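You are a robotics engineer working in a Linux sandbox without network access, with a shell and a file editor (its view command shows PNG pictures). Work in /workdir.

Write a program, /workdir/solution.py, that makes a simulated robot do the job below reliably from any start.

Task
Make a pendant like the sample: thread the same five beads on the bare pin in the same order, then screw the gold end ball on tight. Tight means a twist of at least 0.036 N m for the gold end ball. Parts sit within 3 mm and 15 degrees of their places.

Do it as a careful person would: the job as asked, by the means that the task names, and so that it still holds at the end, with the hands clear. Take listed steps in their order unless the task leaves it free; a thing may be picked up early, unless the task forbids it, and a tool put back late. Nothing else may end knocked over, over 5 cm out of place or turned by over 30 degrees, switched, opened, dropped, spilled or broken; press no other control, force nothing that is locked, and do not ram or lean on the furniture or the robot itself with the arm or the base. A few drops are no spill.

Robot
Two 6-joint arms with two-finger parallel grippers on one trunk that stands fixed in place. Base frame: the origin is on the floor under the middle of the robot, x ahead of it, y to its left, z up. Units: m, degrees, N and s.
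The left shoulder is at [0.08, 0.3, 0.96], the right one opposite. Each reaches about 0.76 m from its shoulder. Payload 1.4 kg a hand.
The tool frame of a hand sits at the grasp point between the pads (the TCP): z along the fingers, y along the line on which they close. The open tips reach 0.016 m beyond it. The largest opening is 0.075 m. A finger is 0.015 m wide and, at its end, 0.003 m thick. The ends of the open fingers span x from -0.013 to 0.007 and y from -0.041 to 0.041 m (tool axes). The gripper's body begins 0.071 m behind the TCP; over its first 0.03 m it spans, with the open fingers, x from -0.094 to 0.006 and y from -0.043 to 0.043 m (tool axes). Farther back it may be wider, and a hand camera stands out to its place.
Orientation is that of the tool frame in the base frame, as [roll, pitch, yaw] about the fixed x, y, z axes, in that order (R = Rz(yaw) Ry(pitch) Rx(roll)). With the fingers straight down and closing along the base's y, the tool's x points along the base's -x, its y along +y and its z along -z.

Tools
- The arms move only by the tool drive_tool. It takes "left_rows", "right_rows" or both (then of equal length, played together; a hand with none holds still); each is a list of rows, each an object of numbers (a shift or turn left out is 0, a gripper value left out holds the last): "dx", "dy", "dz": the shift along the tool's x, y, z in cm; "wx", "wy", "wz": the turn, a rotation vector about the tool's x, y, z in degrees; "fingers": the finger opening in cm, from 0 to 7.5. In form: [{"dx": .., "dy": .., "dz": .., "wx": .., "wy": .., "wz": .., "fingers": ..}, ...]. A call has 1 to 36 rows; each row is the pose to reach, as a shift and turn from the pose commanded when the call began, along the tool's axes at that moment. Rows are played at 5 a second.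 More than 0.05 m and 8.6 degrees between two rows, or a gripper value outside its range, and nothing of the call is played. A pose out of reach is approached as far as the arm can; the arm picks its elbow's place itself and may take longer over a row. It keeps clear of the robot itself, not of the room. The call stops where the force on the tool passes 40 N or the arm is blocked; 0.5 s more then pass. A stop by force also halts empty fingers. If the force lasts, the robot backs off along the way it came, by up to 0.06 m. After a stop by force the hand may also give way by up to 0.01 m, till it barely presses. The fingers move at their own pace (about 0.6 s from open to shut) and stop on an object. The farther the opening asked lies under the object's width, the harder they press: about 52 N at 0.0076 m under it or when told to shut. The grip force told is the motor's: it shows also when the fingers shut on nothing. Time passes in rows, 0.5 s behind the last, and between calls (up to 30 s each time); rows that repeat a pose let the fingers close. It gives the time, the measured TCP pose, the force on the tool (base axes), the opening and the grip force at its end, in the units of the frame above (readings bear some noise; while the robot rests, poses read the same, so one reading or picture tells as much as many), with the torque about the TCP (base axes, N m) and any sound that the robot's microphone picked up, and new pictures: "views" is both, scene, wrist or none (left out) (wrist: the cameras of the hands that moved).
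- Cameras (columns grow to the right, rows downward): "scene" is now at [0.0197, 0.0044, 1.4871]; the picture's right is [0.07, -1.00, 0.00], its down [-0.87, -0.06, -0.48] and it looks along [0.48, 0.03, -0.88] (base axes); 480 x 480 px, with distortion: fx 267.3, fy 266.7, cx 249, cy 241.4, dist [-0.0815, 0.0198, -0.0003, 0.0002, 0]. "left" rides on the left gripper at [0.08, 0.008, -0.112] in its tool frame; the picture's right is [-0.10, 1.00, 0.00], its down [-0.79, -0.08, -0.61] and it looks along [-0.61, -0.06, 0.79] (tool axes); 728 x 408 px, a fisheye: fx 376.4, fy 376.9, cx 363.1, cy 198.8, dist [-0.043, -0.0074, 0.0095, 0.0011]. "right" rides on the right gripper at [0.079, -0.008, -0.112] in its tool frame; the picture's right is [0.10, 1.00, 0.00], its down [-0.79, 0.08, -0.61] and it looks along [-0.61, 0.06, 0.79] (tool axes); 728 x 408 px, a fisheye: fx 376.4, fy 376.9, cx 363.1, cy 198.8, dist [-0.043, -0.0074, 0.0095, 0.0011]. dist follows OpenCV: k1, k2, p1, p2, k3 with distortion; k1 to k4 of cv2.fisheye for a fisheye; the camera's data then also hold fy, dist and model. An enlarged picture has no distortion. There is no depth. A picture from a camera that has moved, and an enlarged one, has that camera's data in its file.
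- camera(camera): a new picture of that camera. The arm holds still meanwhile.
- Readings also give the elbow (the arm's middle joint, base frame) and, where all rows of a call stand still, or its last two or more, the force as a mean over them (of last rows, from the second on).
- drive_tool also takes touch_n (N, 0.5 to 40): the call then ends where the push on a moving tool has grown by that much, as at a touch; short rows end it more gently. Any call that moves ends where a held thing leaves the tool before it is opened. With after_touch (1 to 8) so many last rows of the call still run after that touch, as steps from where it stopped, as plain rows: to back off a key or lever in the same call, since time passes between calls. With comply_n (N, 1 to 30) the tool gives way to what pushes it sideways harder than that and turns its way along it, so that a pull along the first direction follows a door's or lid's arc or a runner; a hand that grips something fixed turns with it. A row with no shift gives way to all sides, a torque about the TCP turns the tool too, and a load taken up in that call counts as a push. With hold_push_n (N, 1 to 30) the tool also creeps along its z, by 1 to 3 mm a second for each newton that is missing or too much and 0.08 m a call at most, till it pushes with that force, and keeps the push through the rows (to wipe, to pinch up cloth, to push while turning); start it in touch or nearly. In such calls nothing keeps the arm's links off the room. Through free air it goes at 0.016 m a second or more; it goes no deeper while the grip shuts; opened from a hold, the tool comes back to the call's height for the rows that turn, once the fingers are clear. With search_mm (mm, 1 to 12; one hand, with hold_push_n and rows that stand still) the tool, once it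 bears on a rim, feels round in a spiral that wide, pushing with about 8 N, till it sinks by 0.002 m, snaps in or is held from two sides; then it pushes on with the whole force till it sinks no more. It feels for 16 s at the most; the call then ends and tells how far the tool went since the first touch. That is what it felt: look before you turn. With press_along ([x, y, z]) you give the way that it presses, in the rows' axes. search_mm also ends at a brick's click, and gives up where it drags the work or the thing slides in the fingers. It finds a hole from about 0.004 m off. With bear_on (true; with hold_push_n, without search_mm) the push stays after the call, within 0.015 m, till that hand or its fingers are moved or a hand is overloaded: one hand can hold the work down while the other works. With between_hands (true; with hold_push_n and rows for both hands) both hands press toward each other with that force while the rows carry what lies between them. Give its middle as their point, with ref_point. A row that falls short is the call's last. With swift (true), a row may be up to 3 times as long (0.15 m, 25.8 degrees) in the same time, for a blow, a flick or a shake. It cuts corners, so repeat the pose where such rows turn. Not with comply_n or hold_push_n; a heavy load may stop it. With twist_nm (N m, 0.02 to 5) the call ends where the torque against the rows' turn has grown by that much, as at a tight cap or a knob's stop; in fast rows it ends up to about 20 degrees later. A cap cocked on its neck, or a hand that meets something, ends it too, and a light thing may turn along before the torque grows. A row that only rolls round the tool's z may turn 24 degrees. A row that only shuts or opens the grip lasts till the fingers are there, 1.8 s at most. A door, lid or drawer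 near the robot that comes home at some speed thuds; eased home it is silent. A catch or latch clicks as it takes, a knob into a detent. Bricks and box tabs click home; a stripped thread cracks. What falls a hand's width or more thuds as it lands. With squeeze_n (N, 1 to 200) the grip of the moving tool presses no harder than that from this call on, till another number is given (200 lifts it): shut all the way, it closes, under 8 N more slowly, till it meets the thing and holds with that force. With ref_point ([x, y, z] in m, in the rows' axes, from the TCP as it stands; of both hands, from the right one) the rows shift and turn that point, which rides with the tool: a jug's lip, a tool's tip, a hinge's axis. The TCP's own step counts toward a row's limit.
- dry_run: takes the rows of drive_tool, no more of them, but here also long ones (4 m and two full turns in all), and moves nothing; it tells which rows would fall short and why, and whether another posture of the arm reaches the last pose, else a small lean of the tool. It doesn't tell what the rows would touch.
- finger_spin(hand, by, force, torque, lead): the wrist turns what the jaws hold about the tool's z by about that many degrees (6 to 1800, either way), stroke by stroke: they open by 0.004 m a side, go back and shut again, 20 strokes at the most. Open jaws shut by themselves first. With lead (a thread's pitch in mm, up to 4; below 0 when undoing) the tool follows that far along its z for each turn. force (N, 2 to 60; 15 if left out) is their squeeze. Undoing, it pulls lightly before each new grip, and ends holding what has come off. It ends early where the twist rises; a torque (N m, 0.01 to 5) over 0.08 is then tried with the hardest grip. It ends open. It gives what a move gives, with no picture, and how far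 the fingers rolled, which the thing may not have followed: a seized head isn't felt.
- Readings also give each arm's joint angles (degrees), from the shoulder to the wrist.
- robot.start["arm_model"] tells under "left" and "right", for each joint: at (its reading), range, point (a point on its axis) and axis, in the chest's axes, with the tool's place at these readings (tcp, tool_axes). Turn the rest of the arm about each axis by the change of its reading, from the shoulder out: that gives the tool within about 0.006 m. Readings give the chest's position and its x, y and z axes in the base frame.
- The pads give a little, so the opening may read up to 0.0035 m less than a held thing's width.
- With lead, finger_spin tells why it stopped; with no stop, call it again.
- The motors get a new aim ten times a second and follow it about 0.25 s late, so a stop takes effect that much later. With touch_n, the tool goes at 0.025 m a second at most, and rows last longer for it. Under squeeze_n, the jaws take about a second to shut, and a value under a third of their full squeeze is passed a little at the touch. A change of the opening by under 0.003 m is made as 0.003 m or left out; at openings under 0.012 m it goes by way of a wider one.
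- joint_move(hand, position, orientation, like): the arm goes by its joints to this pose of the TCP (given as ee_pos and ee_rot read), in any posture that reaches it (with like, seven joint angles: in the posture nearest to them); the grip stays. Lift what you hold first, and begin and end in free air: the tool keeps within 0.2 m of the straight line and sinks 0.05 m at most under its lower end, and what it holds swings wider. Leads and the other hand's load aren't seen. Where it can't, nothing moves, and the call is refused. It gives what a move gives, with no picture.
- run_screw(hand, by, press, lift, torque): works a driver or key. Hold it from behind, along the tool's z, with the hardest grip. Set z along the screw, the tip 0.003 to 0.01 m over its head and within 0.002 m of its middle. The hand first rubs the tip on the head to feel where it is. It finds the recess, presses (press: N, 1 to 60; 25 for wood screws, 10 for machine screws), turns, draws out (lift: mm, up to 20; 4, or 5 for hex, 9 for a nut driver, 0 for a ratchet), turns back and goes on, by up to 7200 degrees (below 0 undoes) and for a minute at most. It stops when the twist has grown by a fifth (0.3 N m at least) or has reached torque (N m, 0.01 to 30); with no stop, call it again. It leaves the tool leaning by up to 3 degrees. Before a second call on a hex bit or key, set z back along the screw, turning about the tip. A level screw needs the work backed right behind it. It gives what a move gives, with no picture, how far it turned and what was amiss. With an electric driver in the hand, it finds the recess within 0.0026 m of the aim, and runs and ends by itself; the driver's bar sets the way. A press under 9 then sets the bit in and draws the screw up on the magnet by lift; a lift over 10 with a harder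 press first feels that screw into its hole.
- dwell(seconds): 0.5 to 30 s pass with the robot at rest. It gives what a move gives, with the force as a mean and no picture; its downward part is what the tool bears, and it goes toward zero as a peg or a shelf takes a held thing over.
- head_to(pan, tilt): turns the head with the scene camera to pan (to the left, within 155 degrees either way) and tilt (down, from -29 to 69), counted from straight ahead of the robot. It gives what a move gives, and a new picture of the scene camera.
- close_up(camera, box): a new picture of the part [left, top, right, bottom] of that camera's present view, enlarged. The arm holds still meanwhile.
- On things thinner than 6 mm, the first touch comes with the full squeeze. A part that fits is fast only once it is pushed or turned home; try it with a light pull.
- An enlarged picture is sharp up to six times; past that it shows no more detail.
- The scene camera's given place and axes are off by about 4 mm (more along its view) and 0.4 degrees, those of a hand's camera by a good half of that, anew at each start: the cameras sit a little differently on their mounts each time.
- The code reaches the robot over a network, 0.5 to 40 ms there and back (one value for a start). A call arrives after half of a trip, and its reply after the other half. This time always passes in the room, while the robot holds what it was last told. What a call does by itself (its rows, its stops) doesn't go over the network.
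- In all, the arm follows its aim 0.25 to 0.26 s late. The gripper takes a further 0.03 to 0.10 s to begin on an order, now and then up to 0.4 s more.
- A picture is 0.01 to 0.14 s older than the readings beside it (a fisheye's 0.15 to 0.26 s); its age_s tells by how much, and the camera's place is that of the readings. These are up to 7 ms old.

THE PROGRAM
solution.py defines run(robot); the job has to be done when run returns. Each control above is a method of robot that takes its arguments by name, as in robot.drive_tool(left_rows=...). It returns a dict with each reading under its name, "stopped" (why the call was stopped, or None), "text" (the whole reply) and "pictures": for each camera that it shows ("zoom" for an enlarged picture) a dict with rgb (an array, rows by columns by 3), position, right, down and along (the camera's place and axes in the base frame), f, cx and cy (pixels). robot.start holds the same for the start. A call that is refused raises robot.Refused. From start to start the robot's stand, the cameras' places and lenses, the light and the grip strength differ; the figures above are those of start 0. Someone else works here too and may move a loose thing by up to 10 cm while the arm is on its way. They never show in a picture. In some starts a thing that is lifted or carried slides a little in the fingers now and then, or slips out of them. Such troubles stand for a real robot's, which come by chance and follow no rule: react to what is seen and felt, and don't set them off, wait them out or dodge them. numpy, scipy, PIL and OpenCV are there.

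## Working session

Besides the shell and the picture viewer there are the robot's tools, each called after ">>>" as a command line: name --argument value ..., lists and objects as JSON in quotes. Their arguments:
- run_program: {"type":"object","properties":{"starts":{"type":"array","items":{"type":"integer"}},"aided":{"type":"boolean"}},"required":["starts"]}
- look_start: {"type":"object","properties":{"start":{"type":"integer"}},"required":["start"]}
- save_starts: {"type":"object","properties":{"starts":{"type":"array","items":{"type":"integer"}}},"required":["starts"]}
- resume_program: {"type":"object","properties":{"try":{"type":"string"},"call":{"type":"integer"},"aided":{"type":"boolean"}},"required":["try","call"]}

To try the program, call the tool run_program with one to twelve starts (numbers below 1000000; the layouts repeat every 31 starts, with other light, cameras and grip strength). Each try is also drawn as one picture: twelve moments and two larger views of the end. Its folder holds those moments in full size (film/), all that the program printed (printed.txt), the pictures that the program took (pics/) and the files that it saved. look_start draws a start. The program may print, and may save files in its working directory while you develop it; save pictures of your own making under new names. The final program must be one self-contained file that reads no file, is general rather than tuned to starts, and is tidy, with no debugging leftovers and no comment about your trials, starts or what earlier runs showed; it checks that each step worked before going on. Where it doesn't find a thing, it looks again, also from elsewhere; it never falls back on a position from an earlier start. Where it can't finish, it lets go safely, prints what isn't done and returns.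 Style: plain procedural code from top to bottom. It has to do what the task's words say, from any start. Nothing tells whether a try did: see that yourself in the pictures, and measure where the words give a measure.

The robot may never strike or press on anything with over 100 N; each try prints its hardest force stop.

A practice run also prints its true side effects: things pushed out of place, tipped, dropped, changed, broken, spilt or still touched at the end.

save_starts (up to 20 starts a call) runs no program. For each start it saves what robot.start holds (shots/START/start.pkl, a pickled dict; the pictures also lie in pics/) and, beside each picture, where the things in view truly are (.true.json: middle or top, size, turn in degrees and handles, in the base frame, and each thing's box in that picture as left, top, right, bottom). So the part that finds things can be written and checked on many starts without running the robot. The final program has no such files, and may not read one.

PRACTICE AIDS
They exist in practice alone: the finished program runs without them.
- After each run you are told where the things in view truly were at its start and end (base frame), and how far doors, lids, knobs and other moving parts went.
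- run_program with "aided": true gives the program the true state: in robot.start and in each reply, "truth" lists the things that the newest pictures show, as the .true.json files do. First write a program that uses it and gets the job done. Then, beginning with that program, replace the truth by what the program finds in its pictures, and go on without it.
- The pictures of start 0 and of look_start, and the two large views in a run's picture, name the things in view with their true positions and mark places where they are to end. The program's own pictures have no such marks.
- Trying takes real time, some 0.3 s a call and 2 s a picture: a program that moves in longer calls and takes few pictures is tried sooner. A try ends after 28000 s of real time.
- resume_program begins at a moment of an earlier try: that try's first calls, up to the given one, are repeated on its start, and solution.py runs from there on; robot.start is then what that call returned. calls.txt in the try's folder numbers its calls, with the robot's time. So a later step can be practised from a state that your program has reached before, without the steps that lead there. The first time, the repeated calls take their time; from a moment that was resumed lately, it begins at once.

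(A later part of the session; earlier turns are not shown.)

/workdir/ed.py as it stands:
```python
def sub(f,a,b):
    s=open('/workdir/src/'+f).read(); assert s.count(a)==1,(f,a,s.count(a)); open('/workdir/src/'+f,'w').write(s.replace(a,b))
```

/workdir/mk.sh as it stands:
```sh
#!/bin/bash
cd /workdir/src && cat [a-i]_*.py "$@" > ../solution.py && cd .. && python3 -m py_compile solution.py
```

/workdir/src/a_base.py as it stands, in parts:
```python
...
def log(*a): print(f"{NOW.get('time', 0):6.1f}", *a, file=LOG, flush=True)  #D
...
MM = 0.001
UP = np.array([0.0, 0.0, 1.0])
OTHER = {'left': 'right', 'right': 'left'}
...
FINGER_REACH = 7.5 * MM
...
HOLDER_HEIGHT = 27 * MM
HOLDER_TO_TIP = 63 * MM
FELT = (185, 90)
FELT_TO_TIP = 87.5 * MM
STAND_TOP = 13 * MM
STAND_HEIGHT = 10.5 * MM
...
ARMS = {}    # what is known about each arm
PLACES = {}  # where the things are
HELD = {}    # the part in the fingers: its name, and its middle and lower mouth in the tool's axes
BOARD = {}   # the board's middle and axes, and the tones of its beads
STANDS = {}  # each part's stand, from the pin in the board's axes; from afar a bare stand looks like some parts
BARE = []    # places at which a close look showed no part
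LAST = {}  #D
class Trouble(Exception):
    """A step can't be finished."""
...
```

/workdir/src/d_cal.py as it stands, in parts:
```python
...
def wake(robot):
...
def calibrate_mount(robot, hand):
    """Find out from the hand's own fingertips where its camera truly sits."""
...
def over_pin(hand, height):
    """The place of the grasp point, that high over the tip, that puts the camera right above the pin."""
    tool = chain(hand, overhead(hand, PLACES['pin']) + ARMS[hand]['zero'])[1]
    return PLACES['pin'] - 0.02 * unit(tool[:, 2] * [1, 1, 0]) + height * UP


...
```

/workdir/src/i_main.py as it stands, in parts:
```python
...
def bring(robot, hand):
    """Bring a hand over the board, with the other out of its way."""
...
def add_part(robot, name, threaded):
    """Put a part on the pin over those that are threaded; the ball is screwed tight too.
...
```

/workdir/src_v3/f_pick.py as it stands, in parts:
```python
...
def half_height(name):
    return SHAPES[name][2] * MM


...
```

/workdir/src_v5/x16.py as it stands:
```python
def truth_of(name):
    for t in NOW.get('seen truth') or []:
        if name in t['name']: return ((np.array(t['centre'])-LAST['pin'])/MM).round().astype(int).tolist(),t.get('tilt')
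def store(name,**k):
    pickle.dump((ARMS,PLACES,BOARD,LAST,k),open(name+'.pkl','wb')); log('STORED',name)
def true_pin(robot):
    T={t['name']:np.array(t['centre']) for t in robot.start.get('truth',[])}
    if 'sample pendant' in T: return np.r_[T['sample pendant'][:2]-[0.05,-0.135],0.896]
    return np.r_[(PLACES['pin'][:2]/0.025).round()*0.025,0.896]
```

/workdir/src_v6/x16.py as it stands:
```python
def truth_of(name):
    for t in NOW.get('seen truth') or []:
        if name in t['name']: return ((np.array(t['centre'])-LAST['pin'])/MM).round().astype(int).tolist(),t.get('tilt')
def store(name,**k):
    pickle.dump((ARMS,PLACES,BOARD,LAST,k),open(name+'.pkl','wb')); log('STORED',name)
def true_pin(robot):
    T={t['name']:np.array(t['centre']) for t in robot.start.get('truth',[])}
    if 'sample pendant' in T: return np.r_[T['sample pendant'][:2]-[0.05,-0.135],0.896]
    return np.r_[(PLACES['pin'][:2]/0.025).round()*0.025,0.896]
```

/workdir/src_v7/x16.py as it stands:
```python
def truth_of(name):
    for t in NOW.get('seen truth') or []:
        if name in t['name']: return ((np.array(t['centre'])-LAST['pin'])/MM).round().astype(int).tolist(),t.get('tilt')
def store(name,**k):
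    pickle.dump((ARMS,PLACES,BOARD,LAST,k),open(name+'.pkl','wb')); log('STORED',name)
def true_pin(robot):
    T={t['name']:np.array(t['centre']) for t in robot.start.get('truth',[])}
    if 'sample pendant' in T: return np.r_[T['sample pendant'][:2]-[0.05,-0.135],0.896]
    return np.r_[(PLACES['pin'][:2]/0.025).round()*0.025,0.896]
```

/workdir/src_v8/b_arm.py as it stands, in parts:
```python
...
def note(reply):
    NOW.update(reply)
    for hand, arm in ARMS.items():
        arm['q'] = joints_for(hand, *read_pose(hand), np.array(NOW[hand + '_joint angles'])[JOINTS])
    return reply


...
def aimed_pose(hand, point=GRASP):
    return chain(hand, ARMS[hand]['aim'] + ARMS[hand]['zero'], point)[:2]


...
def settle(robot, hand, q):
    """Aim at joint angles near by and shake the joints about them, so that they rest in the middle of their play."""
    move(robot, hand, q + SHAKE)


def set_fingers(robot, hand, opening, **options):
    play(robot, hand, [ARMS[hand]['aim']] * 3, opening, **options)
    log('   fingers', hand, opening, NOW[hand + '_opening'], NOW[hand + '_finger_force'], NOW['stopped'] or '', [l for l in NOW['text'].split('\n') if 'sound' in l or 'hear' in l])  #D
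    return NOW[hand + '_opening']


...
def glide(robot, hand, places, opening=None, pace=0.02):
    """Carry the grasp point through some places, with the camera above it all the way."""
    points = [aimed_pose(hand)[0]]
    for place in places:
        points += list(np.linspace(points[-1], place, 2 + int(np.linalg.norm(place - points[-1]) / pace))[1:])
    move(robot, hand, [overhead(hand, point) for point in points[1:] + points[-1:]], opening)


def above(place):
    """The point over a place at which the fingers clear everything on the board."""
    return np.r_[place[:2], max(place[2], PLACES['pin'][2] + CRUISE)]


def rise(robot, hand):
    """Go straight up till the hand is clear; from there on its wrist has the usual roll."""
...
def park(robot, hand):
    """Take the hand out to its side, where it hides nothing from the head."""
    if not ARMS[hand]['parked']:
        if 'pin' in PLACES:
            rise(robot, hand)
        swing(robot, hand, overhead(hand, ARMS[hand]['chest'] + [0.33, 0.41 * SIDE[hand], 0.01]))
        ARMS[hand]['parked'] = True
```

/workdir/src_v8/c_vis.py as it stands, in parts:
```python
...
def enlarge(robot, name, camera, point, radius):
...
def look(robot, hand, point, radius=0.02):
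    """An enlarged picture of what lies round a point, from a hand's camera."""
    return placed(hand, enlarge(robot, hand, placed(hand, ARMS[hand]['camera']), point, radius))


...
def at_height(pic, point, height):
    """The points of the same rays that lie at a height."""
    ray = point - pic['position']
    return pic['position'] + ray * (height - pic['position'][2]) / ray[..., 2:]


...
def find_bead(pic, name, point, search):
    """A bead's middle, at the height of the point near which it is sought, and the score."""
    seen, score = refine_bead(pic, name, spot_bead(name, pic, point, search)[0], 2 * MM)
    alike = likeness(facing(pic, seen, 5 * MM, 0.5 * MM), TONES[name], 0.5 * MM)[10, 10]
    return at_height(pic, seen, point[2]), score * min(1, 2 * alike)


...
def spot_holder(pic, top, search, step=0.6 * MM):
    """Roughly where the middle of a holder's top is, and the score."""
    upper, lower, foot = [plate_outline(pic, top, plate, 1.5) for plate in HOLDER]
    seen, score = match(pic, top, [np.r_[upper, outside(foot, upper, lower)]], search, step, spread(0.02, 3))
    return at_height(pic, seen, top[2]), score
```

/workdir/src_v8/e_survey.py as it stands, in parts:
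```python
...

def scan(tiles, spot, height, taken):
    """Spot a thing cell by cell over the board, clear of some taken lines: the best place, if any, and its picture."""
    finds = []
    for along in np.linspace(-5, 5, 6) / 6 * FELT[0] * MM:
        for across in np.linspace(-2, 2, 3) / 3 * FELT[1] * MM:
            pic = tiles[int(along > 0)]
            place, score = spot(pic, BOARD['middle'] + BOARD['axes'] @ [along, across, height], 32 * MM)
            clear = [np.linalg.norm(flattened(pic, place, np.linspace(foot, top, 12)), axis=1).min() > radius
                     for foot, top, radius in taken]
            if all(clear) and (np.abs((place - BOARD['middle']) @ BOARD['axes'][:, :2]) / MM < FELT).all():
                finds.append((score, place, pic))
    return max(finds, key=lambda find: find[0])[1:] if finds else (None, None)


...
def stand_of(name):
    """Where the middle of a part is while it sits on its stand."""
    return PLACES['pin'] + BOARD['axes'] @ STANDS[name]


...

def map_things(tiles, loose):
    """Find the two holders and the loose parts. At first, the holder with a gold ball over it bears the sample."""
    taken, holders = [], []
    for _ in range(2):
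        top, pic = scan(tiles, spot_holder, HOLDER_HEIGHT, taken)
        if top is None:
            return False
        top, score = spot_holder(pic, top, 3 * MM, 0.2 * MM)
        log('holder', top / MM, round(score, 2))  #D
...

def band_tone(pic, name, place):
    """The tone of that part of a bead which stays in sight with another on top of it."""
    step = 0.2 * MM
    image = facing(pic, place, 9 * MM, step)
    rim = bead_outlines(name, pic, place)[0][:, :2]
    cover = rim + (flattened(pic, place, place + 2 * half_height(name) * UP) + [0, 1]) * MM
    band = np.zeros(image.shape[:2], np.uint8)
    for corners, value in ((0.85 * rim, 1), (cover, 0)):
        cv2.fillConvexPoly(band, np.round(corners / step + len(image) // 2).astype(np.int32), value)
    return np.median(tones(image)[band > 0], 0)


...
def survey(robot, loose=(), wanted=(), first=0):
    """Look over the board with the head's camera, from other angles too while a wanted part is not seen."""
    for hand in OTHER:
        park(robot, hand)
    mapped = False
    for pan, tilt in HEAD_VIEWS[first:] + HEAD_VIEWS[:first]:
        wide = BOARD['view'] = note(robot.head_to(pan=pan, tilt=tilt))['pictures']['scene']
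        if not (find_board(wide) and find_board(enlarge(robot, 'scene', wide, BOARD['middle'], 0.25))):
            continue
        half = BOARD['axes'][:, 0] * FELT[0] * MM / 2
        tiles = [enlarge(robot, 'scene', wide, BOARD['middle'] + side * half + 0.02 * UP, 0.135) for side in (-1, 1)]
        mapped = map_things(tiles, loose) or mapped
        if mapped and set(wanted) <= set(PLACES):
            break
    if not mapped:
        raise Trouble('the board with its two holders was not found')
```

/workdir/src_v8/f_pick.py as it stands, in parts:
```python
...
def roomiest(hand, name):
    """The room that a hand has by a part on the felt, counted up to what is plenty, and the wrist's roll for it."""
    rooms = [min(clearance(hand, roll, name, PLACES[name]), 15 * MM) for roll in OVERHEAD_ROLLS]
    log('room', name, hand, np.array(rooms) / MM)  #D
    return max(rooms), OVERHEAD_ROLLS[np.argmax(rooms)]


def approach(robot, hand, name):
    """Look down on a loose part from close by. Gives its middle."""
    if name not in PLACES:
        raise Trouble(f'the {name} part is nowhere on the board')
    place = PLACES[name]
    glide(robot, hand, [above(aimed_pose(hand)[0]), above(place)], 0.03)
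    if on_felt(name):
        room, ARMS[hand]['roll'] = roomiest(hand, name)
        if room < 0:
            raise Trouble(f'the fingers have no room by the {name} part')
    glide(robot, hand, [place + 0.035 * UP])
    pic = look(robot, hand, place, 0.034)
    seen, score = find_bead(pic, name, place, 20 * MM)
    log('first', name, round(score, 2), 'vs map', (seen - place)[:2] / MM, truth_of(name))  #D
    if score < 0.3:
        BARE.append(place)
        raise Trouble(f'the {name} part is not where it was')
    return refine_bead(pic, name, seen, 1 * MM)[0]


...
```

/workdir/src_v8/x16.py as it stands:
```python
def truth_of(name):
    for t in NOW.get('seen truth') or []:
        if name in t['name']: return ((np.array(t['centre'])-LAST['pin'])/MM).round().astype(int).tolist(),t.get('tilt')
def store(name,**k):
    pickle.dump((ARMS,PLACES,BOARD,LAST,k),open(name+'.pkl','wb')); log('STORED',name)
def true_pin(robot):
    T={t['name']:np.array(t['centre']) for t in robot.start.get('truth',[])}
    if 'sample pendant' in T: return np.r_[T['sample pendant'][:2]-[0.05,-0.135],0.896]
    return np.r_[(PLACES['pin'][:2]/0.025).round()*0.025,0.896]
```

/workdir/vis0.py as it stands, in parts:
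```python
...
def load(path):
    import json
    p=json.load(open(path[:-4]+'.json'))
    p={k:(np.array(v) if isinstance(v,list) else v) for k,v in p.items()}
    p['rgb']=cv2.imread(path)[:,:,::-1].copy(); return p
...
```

```bash
cd /workdir; grep -l "pickle.load" src/x*.py *.py | head; cat src/x15.py | head -30; cat src/x17.py
```

```text
src/x7.py
src/x7b.py
an26.py
an28.py
an29.py
cal1.py
cal2.py
cal3.py
col1.py
d6.py
def run(robot):
    wake(robot); truth_places(robot); BOARD['axes']=rotation([0,0,90])
    hand='left' if PLACES['pin'][1]>-0.06 else 'right'
    for h in OTHER:
        p,R=true_pose(h)
        travel(robot,h,[(p+0.09*UP,R)],opening=0.034)
        if h==hand: calibrate_mount(robot,h)
        park(robot,h)
    swing(robot,hand,overhead_joints(hand,PLACES['pin']+[-0.02,0.0,0.045]),0.075)
    register(robot,hand)
    arm=ARMS[hand]; rng=np.random.default_rng(1)
    for name in ('green','black'):
        bead=PLACES[name]; P=bead+0.012*UP; R=overhead(hand,P)
        rise(robot,hand); travel(robot,hand,[(P+0.1*UP,R),(P,R)],opening=0.04)
        log('J',chain(hand,arm['q'],GRASP)[2][:3]/MM)
        def see():
            seen,score=find_bead(look(robot,hand,bead),name,bead,8*MM)
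            return (seen-true_pose(hand)[0])[:2]
        for k in range(5):
            settle(robot,hand,P+rng.uniform(-1,1,3)*1*MM,R)
            miss=see(); log('dithered',miss/MM,'lag',arm['aim']-arm['q'])
            for j in range(3):
                J=chain(hand,arm['q'],GRASP)[2]
                want=arm['q'][3:5]+np.linalg.solve(J[:2,3:5],miss); q0=arm['q'].copy()
                for i in range(6):
                    err=want-arm['q'][3:5]
                    if np.abs(err).max()<0.07: break
                    move(robot,hand,[arm['aim']+np.r_[0,0,0,err*0.9,0]])
                    log('      want',want-q0[3:5],'got',arm['q']-q0,'lag',arm['aim']-arm['q'])
                miss=see(); log('   after',i,miss/MM)
def run(robot):
    prepare(robot); order=read_sample(robot); LAST['pin']=true_pin(robot)
    names=order+['gold','blue','red']
    for hand in reversed(dict.fromkeys(map(hand_for, names))): bring(robot, hand)
    for k,name in enumerate(names):
        try:
            hand=hand_for(name); bring(robot,hand); pick(robot,hand,name); o=HELD['origin']
            share=(0.3,0.55,0.0)[k%3]
            if share: rise(robot,hand); glide(robot,hand,[above(o+(PLACES['pin']-o)*share*[1,1,0])])
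            at=true_pose(hand)[0]
            set_fingers(robot,hand,0.03); HELD.clear(); robot.dwell(seconds=2); rise(robot,hand)
            r=robot.camera(camera='scene'); NOW['seen truth']=r['truth']+robot.camera(camera=hand)['truth']
            print(name,'from',((at-LAST['pin'])/MM).round().tolist(),'to',truth_of(name))
        except Trouble as t: print(name,t)
    for h in OTHER: park(robot,h)
    store('dropped')
    survey(robot,SHAPES,[])
```

>>> save_starts --starts '[341009]'

```text
shots/341009: start.pkl, pics/000_scene.true.json, pics/000_right.true.json, pics/000_left.true.json
```

```bash
cd /workdir; cat > solution.py <<'EOF'
import numpy as np
def show(robot, what):
    r = robot.camera(camera='left')
    print(what, r['time'], r['left_ee_pos'], r['left_opening'], r['left_finger_force'], [t for t in r.get('truth', []) if 'black' in t['name']])
    robot.close_up(camera='left', box=[300, 110, 430, 240])
def run(robot):
    print(robot.start['text'][:300])
    show(robot, 'before')
    robot.drive_tool(left_rows=[{'fingers': 0.0}, {}, {}], squeeze_n=10)
    show(robot, 'gripped')
    for k in range(3):
        robot.drive_tool(left_rows=[{'dx': 0.17 * i, 'dz': -0.36 * i} for i in (1, 2, 3)])
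        show(robot, 'lifted')
    for k in range(3):
        robot.dwell(seconds=3)
        show(robot, 'waited')
EOF
```

```text
(no output)
```

>>> resume_program --try "runs/044_start341009" --call 181 --aided true

```text
start 341009: the program crashed; ended at 272 s after 1 calls; force stops 0; side effects: none; picture: runs/046_start341009/film.png
truly, at the start (base frame, m): green glass bead middle [0.455, 0.11, 0.824], turned -90.0 degrees; fluted silver bead middle [0.375, -0.11, 0.823], turned -90.0 degrees; white pearl bead middle [0.38, 0.155, 0.825], turned -90.0 degrees; pink glass bead middle [0.455, 0.155, 0.824], turned -90.0 degrees; black glass bead middle [0.38, 0.065, 0.823], turned -90.0 degrees; gold end ball middle [0.375, -0.155, 0.826], turned -90.0 degrees; sample pendant middle [0.475, -0.135, 0.861], turned -90.0 degrees; blue glass bead middle [0.38, 0.11, 0.824], turned -90.0 degrees; packing drawer middle [0.503, 0.25, 0.699], slid to 0.0 (shut 0.0, open 0.28); red glass bead middle [0.375, -0.065, 0.823], turned -90.0 degrees; terminal enter key middle [0.601, -0.174, 0.827], slid to -0.0 (shut 0.0, open 0.002); terminal zero key middle [0.601, -0.15, 0.827], slid to -0.0 (shut 0.0, open 0.002); terminal nine key middle [0.622, -0.174, 0.827], slid to -0.0 (shut 0.0, open 0.002); terminal clear key middle [0.601, -0.126, 0.827], slid to -0.0 (shut 0.0, open 0.002); terminal eight key middle [0.622, -0.15, 0.827], slid to -0.0 (shut 0.0, open 0.002); terminal six key middle [0.643, -0.174, 0.827], slid to -0.0 (shut 0.0, open 0.002)
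truly, at the end (base frame, m): green glass bead middle [0.425, 0.0, 0.841], turned -91.0 degrees; fluted silver bead middle [0.424, 0.0, 0.851], turned -89.0 degrees; white pearl bead middle [0.425, 0.001, 0.862], turned -93.0 degrees; pink glass bead middle [0.425, 0.0, 0.874], turned -108.0 degrees; black glass bead middle [0.38, 0.065, 0.823], turned -90.0 degrees; gold end ball middle [0.375, -0.155, 0.826], turned -90.0 degrees; blue glass bead middle [0.38, 0.11, 0.824], turned -90.0 degrees; bare pendant pin middle [0.425, 0.0, 0.857], turned -90.0 degrees; bead board middle [0.425, 0.0, 0.816], turned -90.0 degrees; red glass bead middle [0.375, -0.065, 0.823], turned -90.0 degrees; sample pendant middle [0.475, -0.135, 0.861], turned -90.0 degrees; packing drawer middle [0.503, 0.25, 0.699], slid to 0.0 (shut 0.0, open 0.28); pink gift card middle [0.63, -0.035, 0.8], turned -2.0 degrees; guarantee card middle [0.65, 0.048, 0.8], turned -90.0 degrees; terminal clear key middle [0.601, -0.126, 0.827], slid to -0.0 (shut 0.0, open 0.002); terminal zero key middle [0.601, -0.15, 0.827], slid to -0.0 (shut 0.0, open 0.002)
truly, parts that move: packing drawer slides from 0 (shut) to 280 (open) mm: 0 at the start, 0 to 0 on the way, 0 at the end; terminal enter key slides from 0 (shut) to 2 (open) mm: -0 at the start, -0 to -0 on the way, -0 at the end; terminal zero key slides from 0 (shut) to 2 (open) mm: -0 at the start, -0 to -0 on the way, -0 at the end; terminal nine key slides from 0 (shut) to 2 (open) mm: -0 at the start, -0 to -0 on the way, -0 at the end; terminal clear key slides from 0 (shut) to 2 (open) mm: -0 at the start, -0 to -0 on the way, -0 at the end; terminal eight key slides from 0 (shut) to 2 (open) mm: -0 at the start, -0 to -0 on the way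, -0 at the end; terminal six key slides from 0 (shut) to 2 (open) mm: -0 at the start, -0 to -0 on the way, -0 at the end; terminal seven key slides from 0 (shut) to 2 (open) mm: -0 at the start, -0 to -0 on the way, -0 at the end
5.87 times; it has an f, cx and cy of its own
Traceback (most recent call last):
  File "solution.py", line 8, in run
    show(robot, 'before')
    ~~~~^^^^^^^^^^^^^^^^^
  File "solution.py", line 4, in show
    print(what, r['time'], r['left_ee_pos'], r['left_opening'], r['left_finger_force'], [t for t in r.get('truth', []) if 'black' in t['name']])
                ~^^^^^^^^
KeyError: 'time'
```

```bash
cd /workdir; cat > solution.py <<'EOF'
import numpy as np
def show(robot, what, m):
    r = robot.close_up(camera='left', box=[300, 90, 430, 220])
    print(what, [m.get(k) for k in ('time', 'left_ee_pos', 'left_opening', 'left_finger_force', 'stopped')], [{k: v for k, v in t.items() if k in ('centre', 'tilt')} for t in r.get('truth', []) if 'black' in t['name']])
def run(robot):
    show(robot, 'before', robot.start)
    show(robot, 'gripped', robot.drive_tool(left_rows=[{'fingers': 0.0}, {}, {}], squeeze_n=10))
    for k in range(3):
        show(robot, 'lifted', robot.drive_tool(left_rows=[{'dx': 0.17 * i, 'dz': -0.36 * i} for i in (1, 2, 3)]))
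    for k in range(3):
        show(robot, 'waited', robot.dwell(seconds=3))
EOF
```

```text
(no output)
```

>>> resume_program --try "runs/044_start341009" --call 181 --aided true

```text
start 341009: the program ran to its end; ended at 289 s after 15 calls; force stops 0; side effects: pe black is still touched; picture: runs/047_start341009/film.png
truly, at the start (base frame, m): green glass bead middle [0.455, 0.11, 0.824], turned -90.0 degrees; fluted silver bead middle [0.375, -0.11, 0.823], turned -90.0 degrees; white pearl bead middle [0.38, 0.155, 0.825], turned -90.0 degrees; pink glass bead middle [0.455, 0.155, 0.824], turned -90.0 degrees; black glass bead middle [0.38, 0.065, 0.823], turned -90.0 degrees; gold end ball middle [0.375, -0.155, 0.826], turned -90.0 degrees; sample pendant middle [0.475, -0.135, 0.861], turned -90.0 degrees; blue glass bead middle [0.38, 0.11, 0.824], turned -90.0 degrees; packing drawer middle [0.503, 0.25, 0.699], slid to 0.0 (shut 0.0, open 0.28); red glass bead middle [0.375, -0.065, 0.823], turned -90.0 degrees; terminal enter key middle [0.601, -0.174, 0.827], slid to -0.0 (shut 0.0, open 0.002); terminal zero key middle [0.601, -0.15, 0.827], slid to -0.0 (shut 0.0, open 0.002); terminal nine key middle [0.622, -0.174, 0.827], slid to -0.0 (shut 0.0, open 0.002); terminal clear key middle [0.601, -0.126, 0.827], slid to -0.0 (shut 0.0, open 0.002); terminal eight key middle [0.622, -0.15, 0.827], slid to -0.0 (shut 0.0, open 0.002); terminal six key middle [0.643, -0.174, 0.827], slid to -0.0 (shut 0.0, open 0.002)
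truly, at the end (base frame, m): green glass bead middle [0.425, 0.0, 0.841], turned -91.0 degrees; fluted silver bead middle [0.424, 0.0, 0.851], turned -89.0 degrees; white pearl bead middle [0.425, 0.001, 0.862], turned -93.0 degrees; pink glass bead middle [0.425, 0.0, 0.874], turned -108.0 degrees; black glass bead middle [0.378, 0.067, 0.854], turned -90.0 degrees; gold end ball middle [0.375, -0.155, 0.826], turned -90.0 degrees; blue glass bead middle [0.38, 0.11, 0.824], turned -90.0 degrees; bare pendant pin middle [0.425, 0.0, 0.857], turned -90.0 degrees; bead board middle [0.425, 0.0, 0.816], turned -90.0 degrees; red glass bead middle [0.375, -0.065, 0.823], turned -90.0 degrees; sample pendant middle [0.475, -0.135, 0.861], turned -90.0 degrees; packing drawer middle [0.503, 0.25, 0.699], slid to 0.0 (shut 0.0, open 0.28); pink gift card middle [0.63, -0.035, 0.8], turned -2.0 degrees; guarantee card middle [0.65, 0.048, 0.8], turned -90.0 degrees; terminal clear key middle [0.601, -0.126, 0.827], slid to -0.0 (shut 0.0, open 0.002); terminal zero key middle [0.601, -0.15, 0.827], slid to -0.0 (shut 0.0, open 0.002)
truly, parts that move: packing drawer slides from 0 (shut) to 280 (open) mm: 0 at the start, 0 to 0 on the way, 0 at the end; terminal enter key slides from 0 (shut) to 2 (open) mm: -0 at the start, -0 to -0 on the way, -0 at the end; terminal zero key slides from 0 (shut) to 2 (open) mm: -0 at the start, -0 to -0 on the way, -0 at the end; terminal nine key slides from 0 (shut) to 2 (open) mm: -0 at the start, -0 to -0 on the way, -0 at the end; terminal clear key slides from 0 (shut) to 2 (open) mm: -0 at the start, -0 to -0 on the way, -0 at the end; terminal eight key slides from 0 (shut) to 2 (open) mm: -0 at the start, -0 to -0 on the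 way, -0 at the end; terminal six key slides from 0 (shut) to 2 (open) mm: -0 at the start, -0 to -0 on the way, -0 at the end
before [272.2, [0.3693, 0.0482, 0.8399], 0.0308, 0.2, None] [{'centre': [0.38, 0.065, 0.823], 'tilt': 0}]
gripped [274.6, [0.3694, 0.0481, 0.8401], 0.0125, 14.0, None] [{'centre': [0.38, 0.065, 0.824], 'tilt': 1}]
lifted [275.8, [0.3682, 0.0489, 0.8472], 0.0125, 13.6, None] [{'centre': [0.379, 0.066, 0.83], 'tilt': 1}]
lifted [276.9, [0.3676, 0.0504, 0.8584], 0.0125, 13.5, None] [{'centre': [0.378, 0.068, 0.842], 'tilt': 1}]
lifted [278.1, [0.3673, 0.0509, 0.87], 0.0125, 14.1, None] [{'centre': [0.378, 0.068, 0.853], 'tilt': 1}]
waited [281.7, [0.3676, 0.051, 0.8703], 0.0125, 13.7, None] [{'centre': [0.378, 0.068, 0.854], 'tilt': 1}]
waited [285.2, [0.3679, 0.0507, 0.8707], 0.0125, 14.7, None] [{'centre': [0.378, 0.068, 0.854], 'tilt': 1}]
waited [288.8, [0.368, 0.0505, 0.871], 0.0125, 14.4, None] [{'centre': [0.378, 0.067, 0.854], 'tilt': 1}]
```

```bash
cd /workdir; cat > solution.py <<'EOF'
import numpy as np
def show(robot, what, m):
    r = robot.close_up(camera='left', box=[300, 90, 430, 220])
    print(what, [m.get(k) for k in ('time', 'left_ee_pos', 'left_opening', 'left_finger_force', 'stopped')], [{k: v for k, v in t.items() if k in ('centre', 'tilt')} for t in r.get('truth', []) if 'black' in t['name']])
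def run(robot):
    show(robot, 'before', robot.start)
    for k in range(5):
        show(robot, 'waited', robot.dwell(seconds=1.5))
EOF
```

```text
(no output)
```

>>> resume_program --try "runs/044_start341009" --call 184 --aided true

```text
start 341009: the program ran to its end; ended at 291 s after 11 calls; force stops 0; side effects: pe black is still touched; picture: runs/048_start341009/film.png
truly, at the start (base frame, m): green glass bead middle [0.455, 0.11, 0.824], turned -90.0 degrees; fluted silver bead middle [0.375, -0.11, 0.823], turned -90.0 degrees; white pearl bead middle [0.38, 0.155, 0.825], turned -90.0 degrees; pink glass bead middle [0.455, 0.155, 0.824], turned -90.0 degrees; black glass bead middle [0.38, 0.065, 0.823], turned -90.0 degrees; gold end ball middle [0.375, -0.155, 0.826], turned -90.0 degrees; sample pendant middle [0.475, -0.135, 0.861], turned -90.0 degrees; blue glass bead middle [0.38, 0.11, 0.824], turned -90.0 degrees; packing drawer middle [0.503, 0.25, 0.699], slid to 0.0 (shut 0.0, open 0.28); red glass bead middle [0.375, -0.065, 0.823], turned -90.0 degrees; terminal enter key middle [0.601, -0.174, 0.827], slid to -0.0 (shut 0.0, open 0.002); terminal zero key middle [0.601, -0.15, 0.827], slid to -0.0 (shut 0.0, open 0.002); terminal nine key middle [0.622, -0.174, 0.827], slid to -0.0 (shut 0.0, open 0.002); terminal clear key middle [0.601, -0.126, 0.827], slid to -0.0 (shut 0.0, open 0.002); terminal eight key middle [0.622, -0.15, 0.827], slid to -0.0 (shut 0.0, open 0.002); terminal six key middle [0.643, -0.174, 0.827], slid to -0.0 (shut 0.0, open 0.002)
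truly, at the end (base frame, m): green glass bead middle [0.425, 0.0, 0.841], turned -91.0 degrees; fluted silver bead middle [0.424, 0.0, 0.851], turned -89.0 degrees; white pearl bead middle [0.425, 0.001, 0.862], turned -93.0 degrees; pink glass bead middle [0.425, 0.0, 0.874], turned -108.0 degrees; black glass bead middle [0.377, 0.066, 0.922], turned -91.0 degrees; gold end ball middle [0.375, -0.155, 0.826], turned -90.0 degrees; blue glass bead middle [0.38, 0.11, 0.824], turned -90.0 degrees; bare pendant pin middle [0.425, 0.0, 0.857], turned -90.0 degrees; bead board middle [0.425, 0.0, 0.816], turned -90.0 degrees; red glass bead middle [0.375, -0.065, 0.823], turned -90.0 degrees; sample pendant middle [0.475, -0.135, 0.861], turned -90.0 degrees; pink gift card middle [0.63, -0.035, 0.8], turned -2.0 degrees; guarantee card middle [0.65, 0.048, 0.8], turned -90.0 degrees; terminal clear key middle [0.601, -0.126, 0.827], slid to -0.0 (shut 0.0, open 0.002); packing drawer middle [0.503, 0.25, 0.699], slid to 0.0 (shut 0.0, open 0.28); terminal zero key middle [0.601, -0.15, 0.827], slid to -0.0 (shut 0.0, open 0.002)
truly, parts that move: packing drawer slides from 0 (shut) to 280 (open) mm: 0 at the start, 0 to 0 on the way, 0 at the end; terminal enter key slides from 0 (shut) to 2 (open) mm: -0 at the start, -0 to -0 on the way, -0 at the end; terminal zero key slides from 0 (shut) to 2 (open) mm: -0 at the start, -0 to -0 on the way, -0 at the end; terminal nine key slides from 0 (shut) to 2 (open) mm: -0 at the start, -0 to -0 on the way, -0 at the end; terminal clear key slides from 0 (shut) to 2 (open) mm: -0 at the start, -0 to -0 on the way, -0 at the end; terminal eight key slides from 0 (shut) to 2 (open) mm: -0 at the start, -0 to -0 on the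 way, -0 at the end; terminal six key slides from 0 (shut) to 2 (open) mm: -0 at the start, -0 to -0 on the way, -0 at the end
before [280.5, [0.3674, 0.0507, 0.9377], 0.0125, 13.4, None] [{'centre': [0.377, 0.067, 0.921], 'tilt': 1}]
waited [282.6, [0.3674, 0.0506, 0.9379], 0.0125, 14.3, None] [{'centre': [0.377, 0.067, 0.921], 'tilt': 1}]
waited [284.6, [0.3674, 0.0504, 0.9381], 0.0125, 13.7, None] [{'centre': [0.377, 0.067, 0.921], 'tilt': 1}]
waited [286.7, [0.3675, 0.0503, 0.9382], 0.0125, 13.8, None] [{'centre': [0.377, 0.067, 0.922], 'tilt': 1}]
waited [288.7, [0.3676, 0.0502, 0.9382], 0.0125, 14.2, None] [{'centre': [0.377, 0.067, 0.922], 'tilt': 1}]
waited [290.8, [0.3676, 0.0501, 0.9384], 0.0125, 13.7, None] [{'centre': [0.377, 0.066, 0.922], 'tilt': 1}]
```

>>> resume_program --try "runs/044_start341009" --call 185 --aided true

```text
start 341009: the program ran to its end; ended at 293 s after 11 calls; force stops 0; side effects: pe black is still touched; picture: runs/049_start341009/film.png
truly, at the start (base frame, m): green glass bead middle [0.455, 0.11, 0.824], turned -90.0 degrees; fluted silver bead middle [0.375, -0.11, 0.823], turned -90.0 degrees; white pearl bead middle [0.38, 0.155, 0.825], turned -90.0 degrees; pink glass bead middle [0.455, 0.155, 0.824], turned -90.0 degrees; black glass bead middle [0.38, 0.065, 0.823], turned -90.0 degrees; gold end ball middle [0.375, -0.155, 0.826], turned -90.0 degrees; sample pendant middle [0.475, -0.135, 0.861], turned -90.0 degrees; blue glass bead middle [0.38, 0.11, 0.824], turned -90.0 degrees; packing drawer middle [0.503, 0.25, 0.699], slid to 0.0 (shut 0.0, open 0.28); red glass bead middle [0.375, -0.065, 0.823], turned -90.0 degrees; terminal enter key middle [0.601, -0.174, 0.827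], slid to -0.0 (shut 0.0, open 0.002); terminal zero key middle [0.601, -0.15, 0.827], slid to -0.0 (shut 0.0, open 0.002); terminal nine key middle [0.622, -0.174, 0.827], slid to -0.0 (shut 0.0, open 0.002); terminal clear key middle [0.601, -0.126, 0.827], slid to -0.0 (shut 0.0, open 0.002); terminal eight key middle [0.622, -0.15, 0.827], slid to -0.0 (shut 0.0, open 0.002); terminal six key middle [0.643, -0.174, 0.827], slid to -0.0 (shut 0.0, open 0.002)
truly, at the end (base frame, m): green glass bead middle [0.425, 0.0, 0.841], turned -91.0 degrees; fluted silver bead middle [0.424, 0.0, 0.851], turned -89.0 degrees; white pearl bead middle [0.425, 0.001, 0.862], turned -93.0 degrees; pink glass bead middle [0.425, 0.0, 0.874], turned -108.0 degrees; black glass bead middle [0.408, -0.006, 0.924], turned -96.0 degrees; gold end ball middle [0.375, -0.155, 0.826], turned -90.0 degrees; bare pendant pin middle [0.425, 0.0, 0.857], turned -90.0 degrees; red glass bead middle [0.375, -0.065, 0.823], turned -90.0 degrees; bead board middle [0.425, 0.0, 0.816], turned -90.0 degrees; blue glass bead middle [0.38, 0.11, 0.824], turned -90.0 degrees; sample pendant middle [0.475, -0.135, 0.861], turned -90.0 degrees; terminal clear key middle [0.601, -0.126, 0.827], slid to -0.0 (shut 0.0, open 0.002); pink gift card middle [0.63, -0.035, 0.8], turned -2.0 degrees; terminal zero key middle [0.601, -0.15, 0.827], slid to -0.0 (shut 0.0, open 0.002); terminal seven key middle [0.622, -0.126, 0.827], slid to -0.0 (shut 0.0, open 0.002); terminal enter key middle [0.601, -0.174, 0.827], slid to -0.0 (shut 0.0, open 0.002)
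truly, parts that move: packing drawer slides from 0 (shut) to 280 (open) mm: 0 at the start, 0 to 0 on the way, 0 at the end; terminal enter key slides from 0 (shut) to 2 (open) mm: -0 at the start, -0 to -0 on the way, -0 at the end; terminal zero key slides from 0 (shut) to 2 (open) mm: -0 at the start, -0 to -0 on the way, -0 at the end; terminal nine key slides from 0 (shut) to 2 (open) mm: -0 at the start, -0 to -0 on the way, -0 at the end; terminal clear key slides from 0 (shut) to 2 (open) mm: -0 at the start, -0 to -0 on the way, -0 at the end; terminal eight key slides from 0 (shut) to 2 (open) mm: -0 at the start, -0 to -0 on the way, -0 at the end; terminal six key slides from 0 (shut) to 2 (open) mm: -0 at the start, -0 to -0 on the way, -0 at the end; terminal seven key slides from 0 (shut) to 2 (open) mm: -0 at the start, -0 to -0 on the way, -0 at the end
before [282.3, [0.396, -0.0233, 0.9436], 0.0125, 12.3, None] [{'centre': [0.408, -0.007, 0.925], 'tilt': 27}]
waited [284.3, [0.3959, -0.0233, 0.9434], 0.0125, 13.2, None] [{'centre': [0.408, -0.007, 0.925], 'tilt': 27}]
waited [286.4, [0.3959, -0.0232, 0.9432], 0.0125, 12.6, None] [{'centre': [0.408, -0.007, 0.924], 'tilt': 27}]
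waited [288.5, [0.3958, -0.0232, 0.9431], 0.0125, 12.9, None] [{'centre': [0.408, -0.006, 0.924], 'tilt': 27}]
waited [290.5, [0.3957, -0.0232, 0.9429], 0.0125, 12.9, None] [{'centre': [0.408, -0.006, 0.924], 'tilt': 27}]
waited [292.6, [0.3957, -0.0231, 0.9428], 0.0125, 12.5, None] [{'centre': [0.408, -0.006, 0.924], 'tilt': 27}]
```

```bash
cd /workdir; cat > /tmp/e.py <<'EOF'
import sys; sys.path.insert(0,'/workdir')
from ed import sub
sub('e_survey.py',"""            if all(clear) and (np.abs((place - BOARD['middle']) @ BOARD['axes'][:, :2]) / MM < FELT).all():
""","""            beyond = np.abs((place - BOARD['middle']) @ BOARD['axes'][:, :2]) / MM - FELT
            if all(clear) and beyond.max() < 12:
""")
sub('e_survey.py','''def scan(tiles, spot''','''def board_halves():
    """The middles of the board's two halves, each of which gets an enlarged picture."""
    return [BOARD['middle'] + BOARD['axes'] @ [side * FELT[0] * MM / 2, 0, 0.02] for side in (-1, 1)]


def taken_by(tip):
    """The lines (foot, top, radius in mm) that a holder and its pin take up."""
    top = tip - HOLDER_TO_TIP * UP
    return [(top - HOLDER_HEIGHT * UP, top, 28), (top, tip, 12)]


def scan(tiles, spot''')
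s=open('/workdir/src/e_survey.py').read()
i=s.index('def map_things'); j=s.index('def band_tone')
s=s[:i]+'''def locate(tiles, name):
    """Note where a loose part is, if the pictures show it."""
    others = BARE + [stand_of(other) for other in STANDS if other != name]
    taken = taken_by(PLACES['pin']) + taken_by(PLACES['sample'])
    taken += [(other - STAND_TOP * UP, other, 8) for other in others]
    place, pic = scan(tiles, partial(spot_loose, name), STAND_TOP + half_height(name), taken)
    if place is None:
        return
    place, score = find_bead(pic, name, place, 2 * MM)
    log('survey', name, place / MM, round(score, 2))  #D
    if score > 0.26:
        STANDS.setdefault(name, (place - PLACES['pin']) @ BOARD['axes'])
        fallen = np.linalg.norm((place - stand_of(name))[:2]) > 8 * MM
        PLACES[name] = at_height(pic, place, place[2] - fallen * STAND_HEIGHT)
        if name != 'gold':
            BOARD['tones'].setdefault(name, band_tone(pic, name, place))


def map_things(tiles, loose):
    """Find the two holders and the loose parts. At first, the holder with a gold ball over it bears the sample."""
    taken, holders = [], []
    for _ in range(2):
        top, pic = scan(tiles, spot_holder, HOLDER_HEIGHT, taken)
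        if top is None:
            return False
        top, score = spot_holder(pic, top, 3 * MM, 0.2 * MM)
        log('holder', top / MM, round(score, 2))  #D
        if score < 0.3:
            return False
        tip = top + HOLDER_TO_TIP * UP
        taken += taken_by(tip)
        holders.append((find_bead(pic, 'gold', tip, 5 * MM)[1], tip))
    log('balls', np.array([h[0] for h in holders]))  #D
    (_, pin), (_, sample) = sorted(holders, key=lambda holder: holder[0])
    if (sample - pin) @ BOARD.setdefault('toward sample', sample - pin) < 0:
        pin, sample = sample, pin
    PLACES.clear()
    PLACES.update(pin=pin, sample=sample)
    for name in loose:
        locate(tiles, name)
    return True


'''+s[j:]
open('/workdir/src/e_survey.py','w').write(s)
sub('e_survey.py','''        half = BOARD['axes'][:, 0] * FELT[0] * MM / 2
        tiles = [enlarge(robot, 'scene', wide, BOARD['middle'] + side * half + 0.02 * UP, 0.135) for side in (-1, 1)]
''','''        tiles = [enlarge(robot, 'scene', wide, middle, 0.135) for middle in board_halves()]
''')
sub('f_pick.py','''def approach(robot, hand, name):''','''def seek(robot, hand, name):
    """Look for a part with a hand's camera, which also sees behind the holders."""
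    for side in (0, -0.06, 0.06):
        glide(robot, hand, [above(aimed_pose(hand)[0]), over_pin(hand, 0.05) + BOARD['axes'][:, 0] * side], 0.075)
        locate([look(robot, hand, middle, 0.135) for middle in board_halves()], name)
        if name in PLACES:
            return
    raise Trouble(f'the {name} part is nowhere on the board')


def approach(robot, hand, name):''')
sub('f_pick.py','''        raise Trouble(f'the {name} part is nowhere on the board')
    place = PLACES[name]
''','''        seek(robot, hand, name)
    place = PLACES[name]
''')
EOF
python3 /tmp/e.py; cat t_room.py; cat > src/x20.py <<'EOF'
OFF=dict(green=(30,110),pink=(30,155),blue=(-45,110),red=(-50,-65),white=(-45,155),gold=(-50,-155),silver=(-50,-110),black=(-45,65))
class Old: pass
def run(robot):
    old=Old(); old.start=pickle.load(open('/workdir/shots/341009/start.pkl','rb'))
    wake(old); note(robot.start); note(robot.dwell(seconds=0.5))
    for arm in ARMS.values(): arm['aim']=arm['q']; arm['parked']=True
    LAST['pin']=np.array([0.425,0,0.896]); BOARD['tones']={}
    for hand in OTHER:
        set_fingers(robot,hand,0.034); log(calibrate_mount(robot,hand))
    BOARD['toward sample']=np.array([0.05,-0.135,0])
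    survey(robot)
    for n,o in OFF.items(): STANDS[n]=np.r_[np.array(o)*MM,STAND_TOP+half_height(n)-HOLDER_HEIGHT-HOLDER_TO_TIP]@BOARD['axes']
    threaded=['green','silver','white','pink']
    survey(robot,['blue','red','gold','black'],['black'])
    log(PLACES)
    bring(robot,'left')
    was=PLACES.pop('black'); seek(robot,'left','black'); log('SEEK',was/MM,PLACES['black']/MM)
    add_part(robot,'black',threaded)
    park(robot,'left')
EOF
./mk.sh x16.py x20.py
```

```text
exec(open('/workdir/off.py').read())
class R: pass
r=R(); r.start=pickle.load(open('/workdir/shots/0/start.pkl','rb')); wake(r)
exec(open('/workdir/src/x0.py').read())
BOARD['axes']=rotation([0,0,90]); xy=(425,0)
PLACES['pin']=pin=np.r_[xy,896]*MM; PLACES['sample']=pin+[.05,-.135,0]
for n in OFF: PLACES[n]=np.r_[xy,0]*MM+np.array(OFF[n])*MM; STANDS[n]=(PLACES[n]-pin)@BOARD['axes']
for dx in range(60,-81,-20):
    row=[]
    for dy in range(168,-169,-24):
        PLACES['green']=pin+np.array([dx,dy,-82])*MM; rs=[roomiest(h,'green') for h in OTHER]; k=np.argmax([a for a,b in rs])
        row.append(f'{rs[k][0]/MM:3.0f}'+'lr'[k]+str(OVERHEAD_ROLLS.index(rs[k][1])))
    print(f'{dx:4d}',' '.join(row))
PLACES['green']=pin+np.array([24,128,-82])*MM; print([roomiest(h,'green') for h in OTHER])
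for h in OTHER:
    q0=overhead(h,above(pin)); q1=overhead(h,above(pin),roll=-65)
    print(np.array([chain(h,q0+(q1-q0)*s,GRASP)[0]-above(pin) for s in np.linspace(0,1,5)])/MM, np.array(in_rows(h,[q0,q1])).shape)
```

>>> resume_program --try "runs/044_start341009" --call 190 --aided true

```text
start 341009: the program crashed; ended at 340 s after 31 calls; force stops 0; side effects: none; picture: runs/050_start341009/film.png
truly, at the start (base frame, m): green glass bead middle [0.455, 0.11, 0.824], turned -90.0 degrees; fluted silver bead middle [0.375, -0.11, 0.823], turned -90.0 degrees; white pearl bead middle [0.38, 0.155, 0.825], turned -90.0 degrees; pink glass bead middle [0.455, 0.155, 0.824], turned -90.0 degrees; black glass bead middle [0.38, 0.065, 0.823], turned -90.0 degrees; gold end ball middle [0.375, -0.155, 0.826], turned -90.0 degrees; sample pendant middle [0.475, -0.135, 0.861], turned -90.0 degrees; blue glass bead middle [0.38, 0.11, 0.824], turned -90.0 degrees; packing drawer middle [0.503, 0.25, 0.699], slid to 0.0 (shut 0.0, open 0.28); red glass bead middle [0.375, -0.065, 0.823], turned -90.0 degrees; terminal enter key middle [0.601, -0.174, 0.827], slid to -0.0 (shut 0.0, open 0.002); terminal zero key middle [0.601, -0.15, 0.827], slid to -0.0 (shut 0.0, open 0.002); terminal nine key middle [0.622, -0.174, 0.827], slid to -0.0 (shut 0.0, open 0.002); terminal clear key middle [0.601, -0.126, 0.827], slid to -0.0 (shut 0.0, open 0.002); terminal eight key middle [0.622, -0.15, 0.827], slid to -0.0 (shut 0.0, open 0.002); terminal six key middle [0.643, -0.174, 0.827], slid to -0.0 (shut 0.0, open 0.002)
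truly, at the end (base frame, m): green glass bead middle [0.425, 0.0, 0.841], turned -91.0 degrees; fluted silver bead middle [0.424, 0.0, 0.851], turned -89.0 degrees; white pearl bead middle [0.425, 0.001, 0.862], turned -93.0 degrees; pink glass bead middle [0.425, 0.0, 0.874], turned -108.0 degrees; black glass bead middle [0.336, 0.415, 0.804], turned 121.0 degrees; gold end ball middle [0.375, -0.155, 0.826], turned -90.0 degrees; bare pendant pin middle [0.425, 0.0, 0.857], turned -90.0 degrees; red glass bead middle [0.375, -0.065, 0.823], turned -90.0 degrees; bead board middle [0.425, 0.0, 0.816], turned -90.0 degrees; sample pendant middle [0.475, -0.135, 0.861], turned -90.0 degrees; blue glass bead middle [0.38, 0.11, 0.824], turned -90.0 degrees; terminal clear key middle [0.601, -0.126, 0.827], slid to -0.0 (shut 0.0, open 0.002); pink gift card middle [0.63, -0.035, 0.8], turned -2.0 degrees; terminal zero key middle [0.601, -0.15, 0.827], slid to -0.0 (shut 0.0, open 0.002); terminal seven key middle [0.622, -0.126, 0.827], slid to -0.0 (shut 0.0, open 0.002); terminal enter key middle [0.601, -0.174, 0.827], slid to -0.0 (shut 0.0, open 0.002)
truly, parts that move: packing drawer slides from 0 (shut) to 280 (open) mm: 0 at the start, 0 to 0 on the way, 0 at the end; terminal enter key slides from 0 (shut) to 2 (open) mm: -0 at the start, -0 to -0 on the way, -0 at the end; terminal zero key slides from 0 (shut) to 2 (open) mm: -0 at the start, -0 to -0 on the way, -0 at the end; terminal nine key slides from 0 (shut) to 2 (open) mm: -0 at the start, -0 to -0 on the way, -0 at the end; terminal clear key slides from 0 (shut) to 2 (open) mm: -0 at the start, -0 to -0 on the way, -0 at the end; terminal eight key slides from 0 (shut) to 2 (open) mm: -0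 at the start, -0 to -0 on the way, -0 at the end; terminal six key slides from 0 (shut) to 2 (open) mm: -0 at the start, -0 to -0 on the way, -0 at the end; terminal seven key slides from 0 (shut) to 2 (open) mm: -0 at the start, -0 to -0 on the way, -0 at the end
Traceback (most recent call last):
  File "solution.py", line 1238, in run
    was=PLACES.pop('black'); seek(robot,'left','black'); log('SEEK',was/MM,PLACES['black']/MM)
KeyError: 'black'
```

```bash
cd /workdir; cat > src/x21.py <<'EOF'
_thread=thread; DONE=set()
SPOTS=[(-80,28),(52,0),(80,-30),(0,173),(-80,-100),(0,48),(80,120),(-42,0),(-10,-173),(0,-50),(-78,172),(65,8),(-80,-30),(8,-95),(0,90),(78,-95),(40,45),(-25,-35)]
def thread(robot,hand):
    name=HELD['name']
    if name not in DONE:
        k=LAST.setdefault('k',int(abs(robot.start['left_ee_pos'][0])*1e4+abs(robot.start['right_ee_pos'][1])*1e4)%3)*6+len(DONE); DONE.add(name)
        rest=PLACES['pin']+np.r_[np.array(SPOTS[k])*MM,FINGER_REACH-FELT_TO_TIP+2*MM]
        PLACES[name]=rest; room,roll=roomiest(hand,name); del PLACES[name]
        log('INJECT',name,SPOTS[k],room/MM)
        if room>0:
            rise(robot,hand); glide(robot,hand,[above(rest)]); ARMS[hand]['roll']=roll
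            glide(robot,hand,[rest+0.015*UP]); glide(robot,hand,[rest],pace=3*MM); settle(robot,hand,ARMS[hand]['aim'])
            set_fingers(robot,hand,0.026); HELD.clear(); raise Trouble('injected')
    _thread(robot,hand)
EOF
./mk.sh x16.py x21.py; python3 - <<'EOF'
import pickle
for s in range(0,31):
    st=pickle.load(open(f'/workdir/shots/{s}/start.pkl','rb')); print(s,int(abs(st['left_ee_pos'][0])*1e4+abs(st['right_ee_pos'][1])*1e4)%3,end='; ')
EOF
python3 t_room.py | head -9
```

```text
0 1; 1 1; 2 2; 3 2; 4 2; 5 0; 6 1; 7 0; 8 0; 9 0; 10 1; 11 1; 12 2; 13 2; 14 1; 15 2; 16 0; 17 2; 18 0; 19 2; 20 2; 21 2; 22 0; 23 2; 24 1; 25 0; 26 0; 27 1; 28 2; 29 0; 30 1;   60   6l2   4l0   4l0   5r0   7r0   7r0  -0r1 -12r1  -0l1   7l0   2l0  -4r0 -18r0 -17r2 -24r0
  40  -6l1   1l1  -2l0  -0l0  15r0   9r1  -8r1 -23r1  -8l1   9l1  11l0  -5r0  -8r1  -8l0  -9r0
  20   2l0  13l0   9r0  13l0  14r1   8r1  -9r1 -21r1  -9l1   8l1  14l1  10r0   3l0   3l0  -1r0
   0  11l2   7l1   3l0   7l1   5r1   5r1  -8r1 -14l0  -8l1   6l1   7l1   8r1   6r0   9r1   6r1
 -20  -1l2   2l1  -1r1   2l1  -2l0   0l0  -4l0  -4r0  -4r0   1l1  -1r0   4r1   3r2   5r1   3r2
 -40  -3r0   1l0   1r1   1l0  -1r1   6l2  14r0  10l0  14l0   6r2  -3l1   0r2  -4l1   1r2  -5l0
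 -60  15r0  15l0  15r1  15l0  15r1  15l0  15l0  15l0  15l0  15r1  11l1  13r0  12l1  14r0  10l0
 -80  15l0  15l0  15l0  15l0  15l0  15l0  15l0  15l0  15l0  15l0  15l0  15l0  15l0  15l0  15l0
[(np.float64(0.0014447230949319908), -115), (np.float64(0.008791293733045397), -115)]
```

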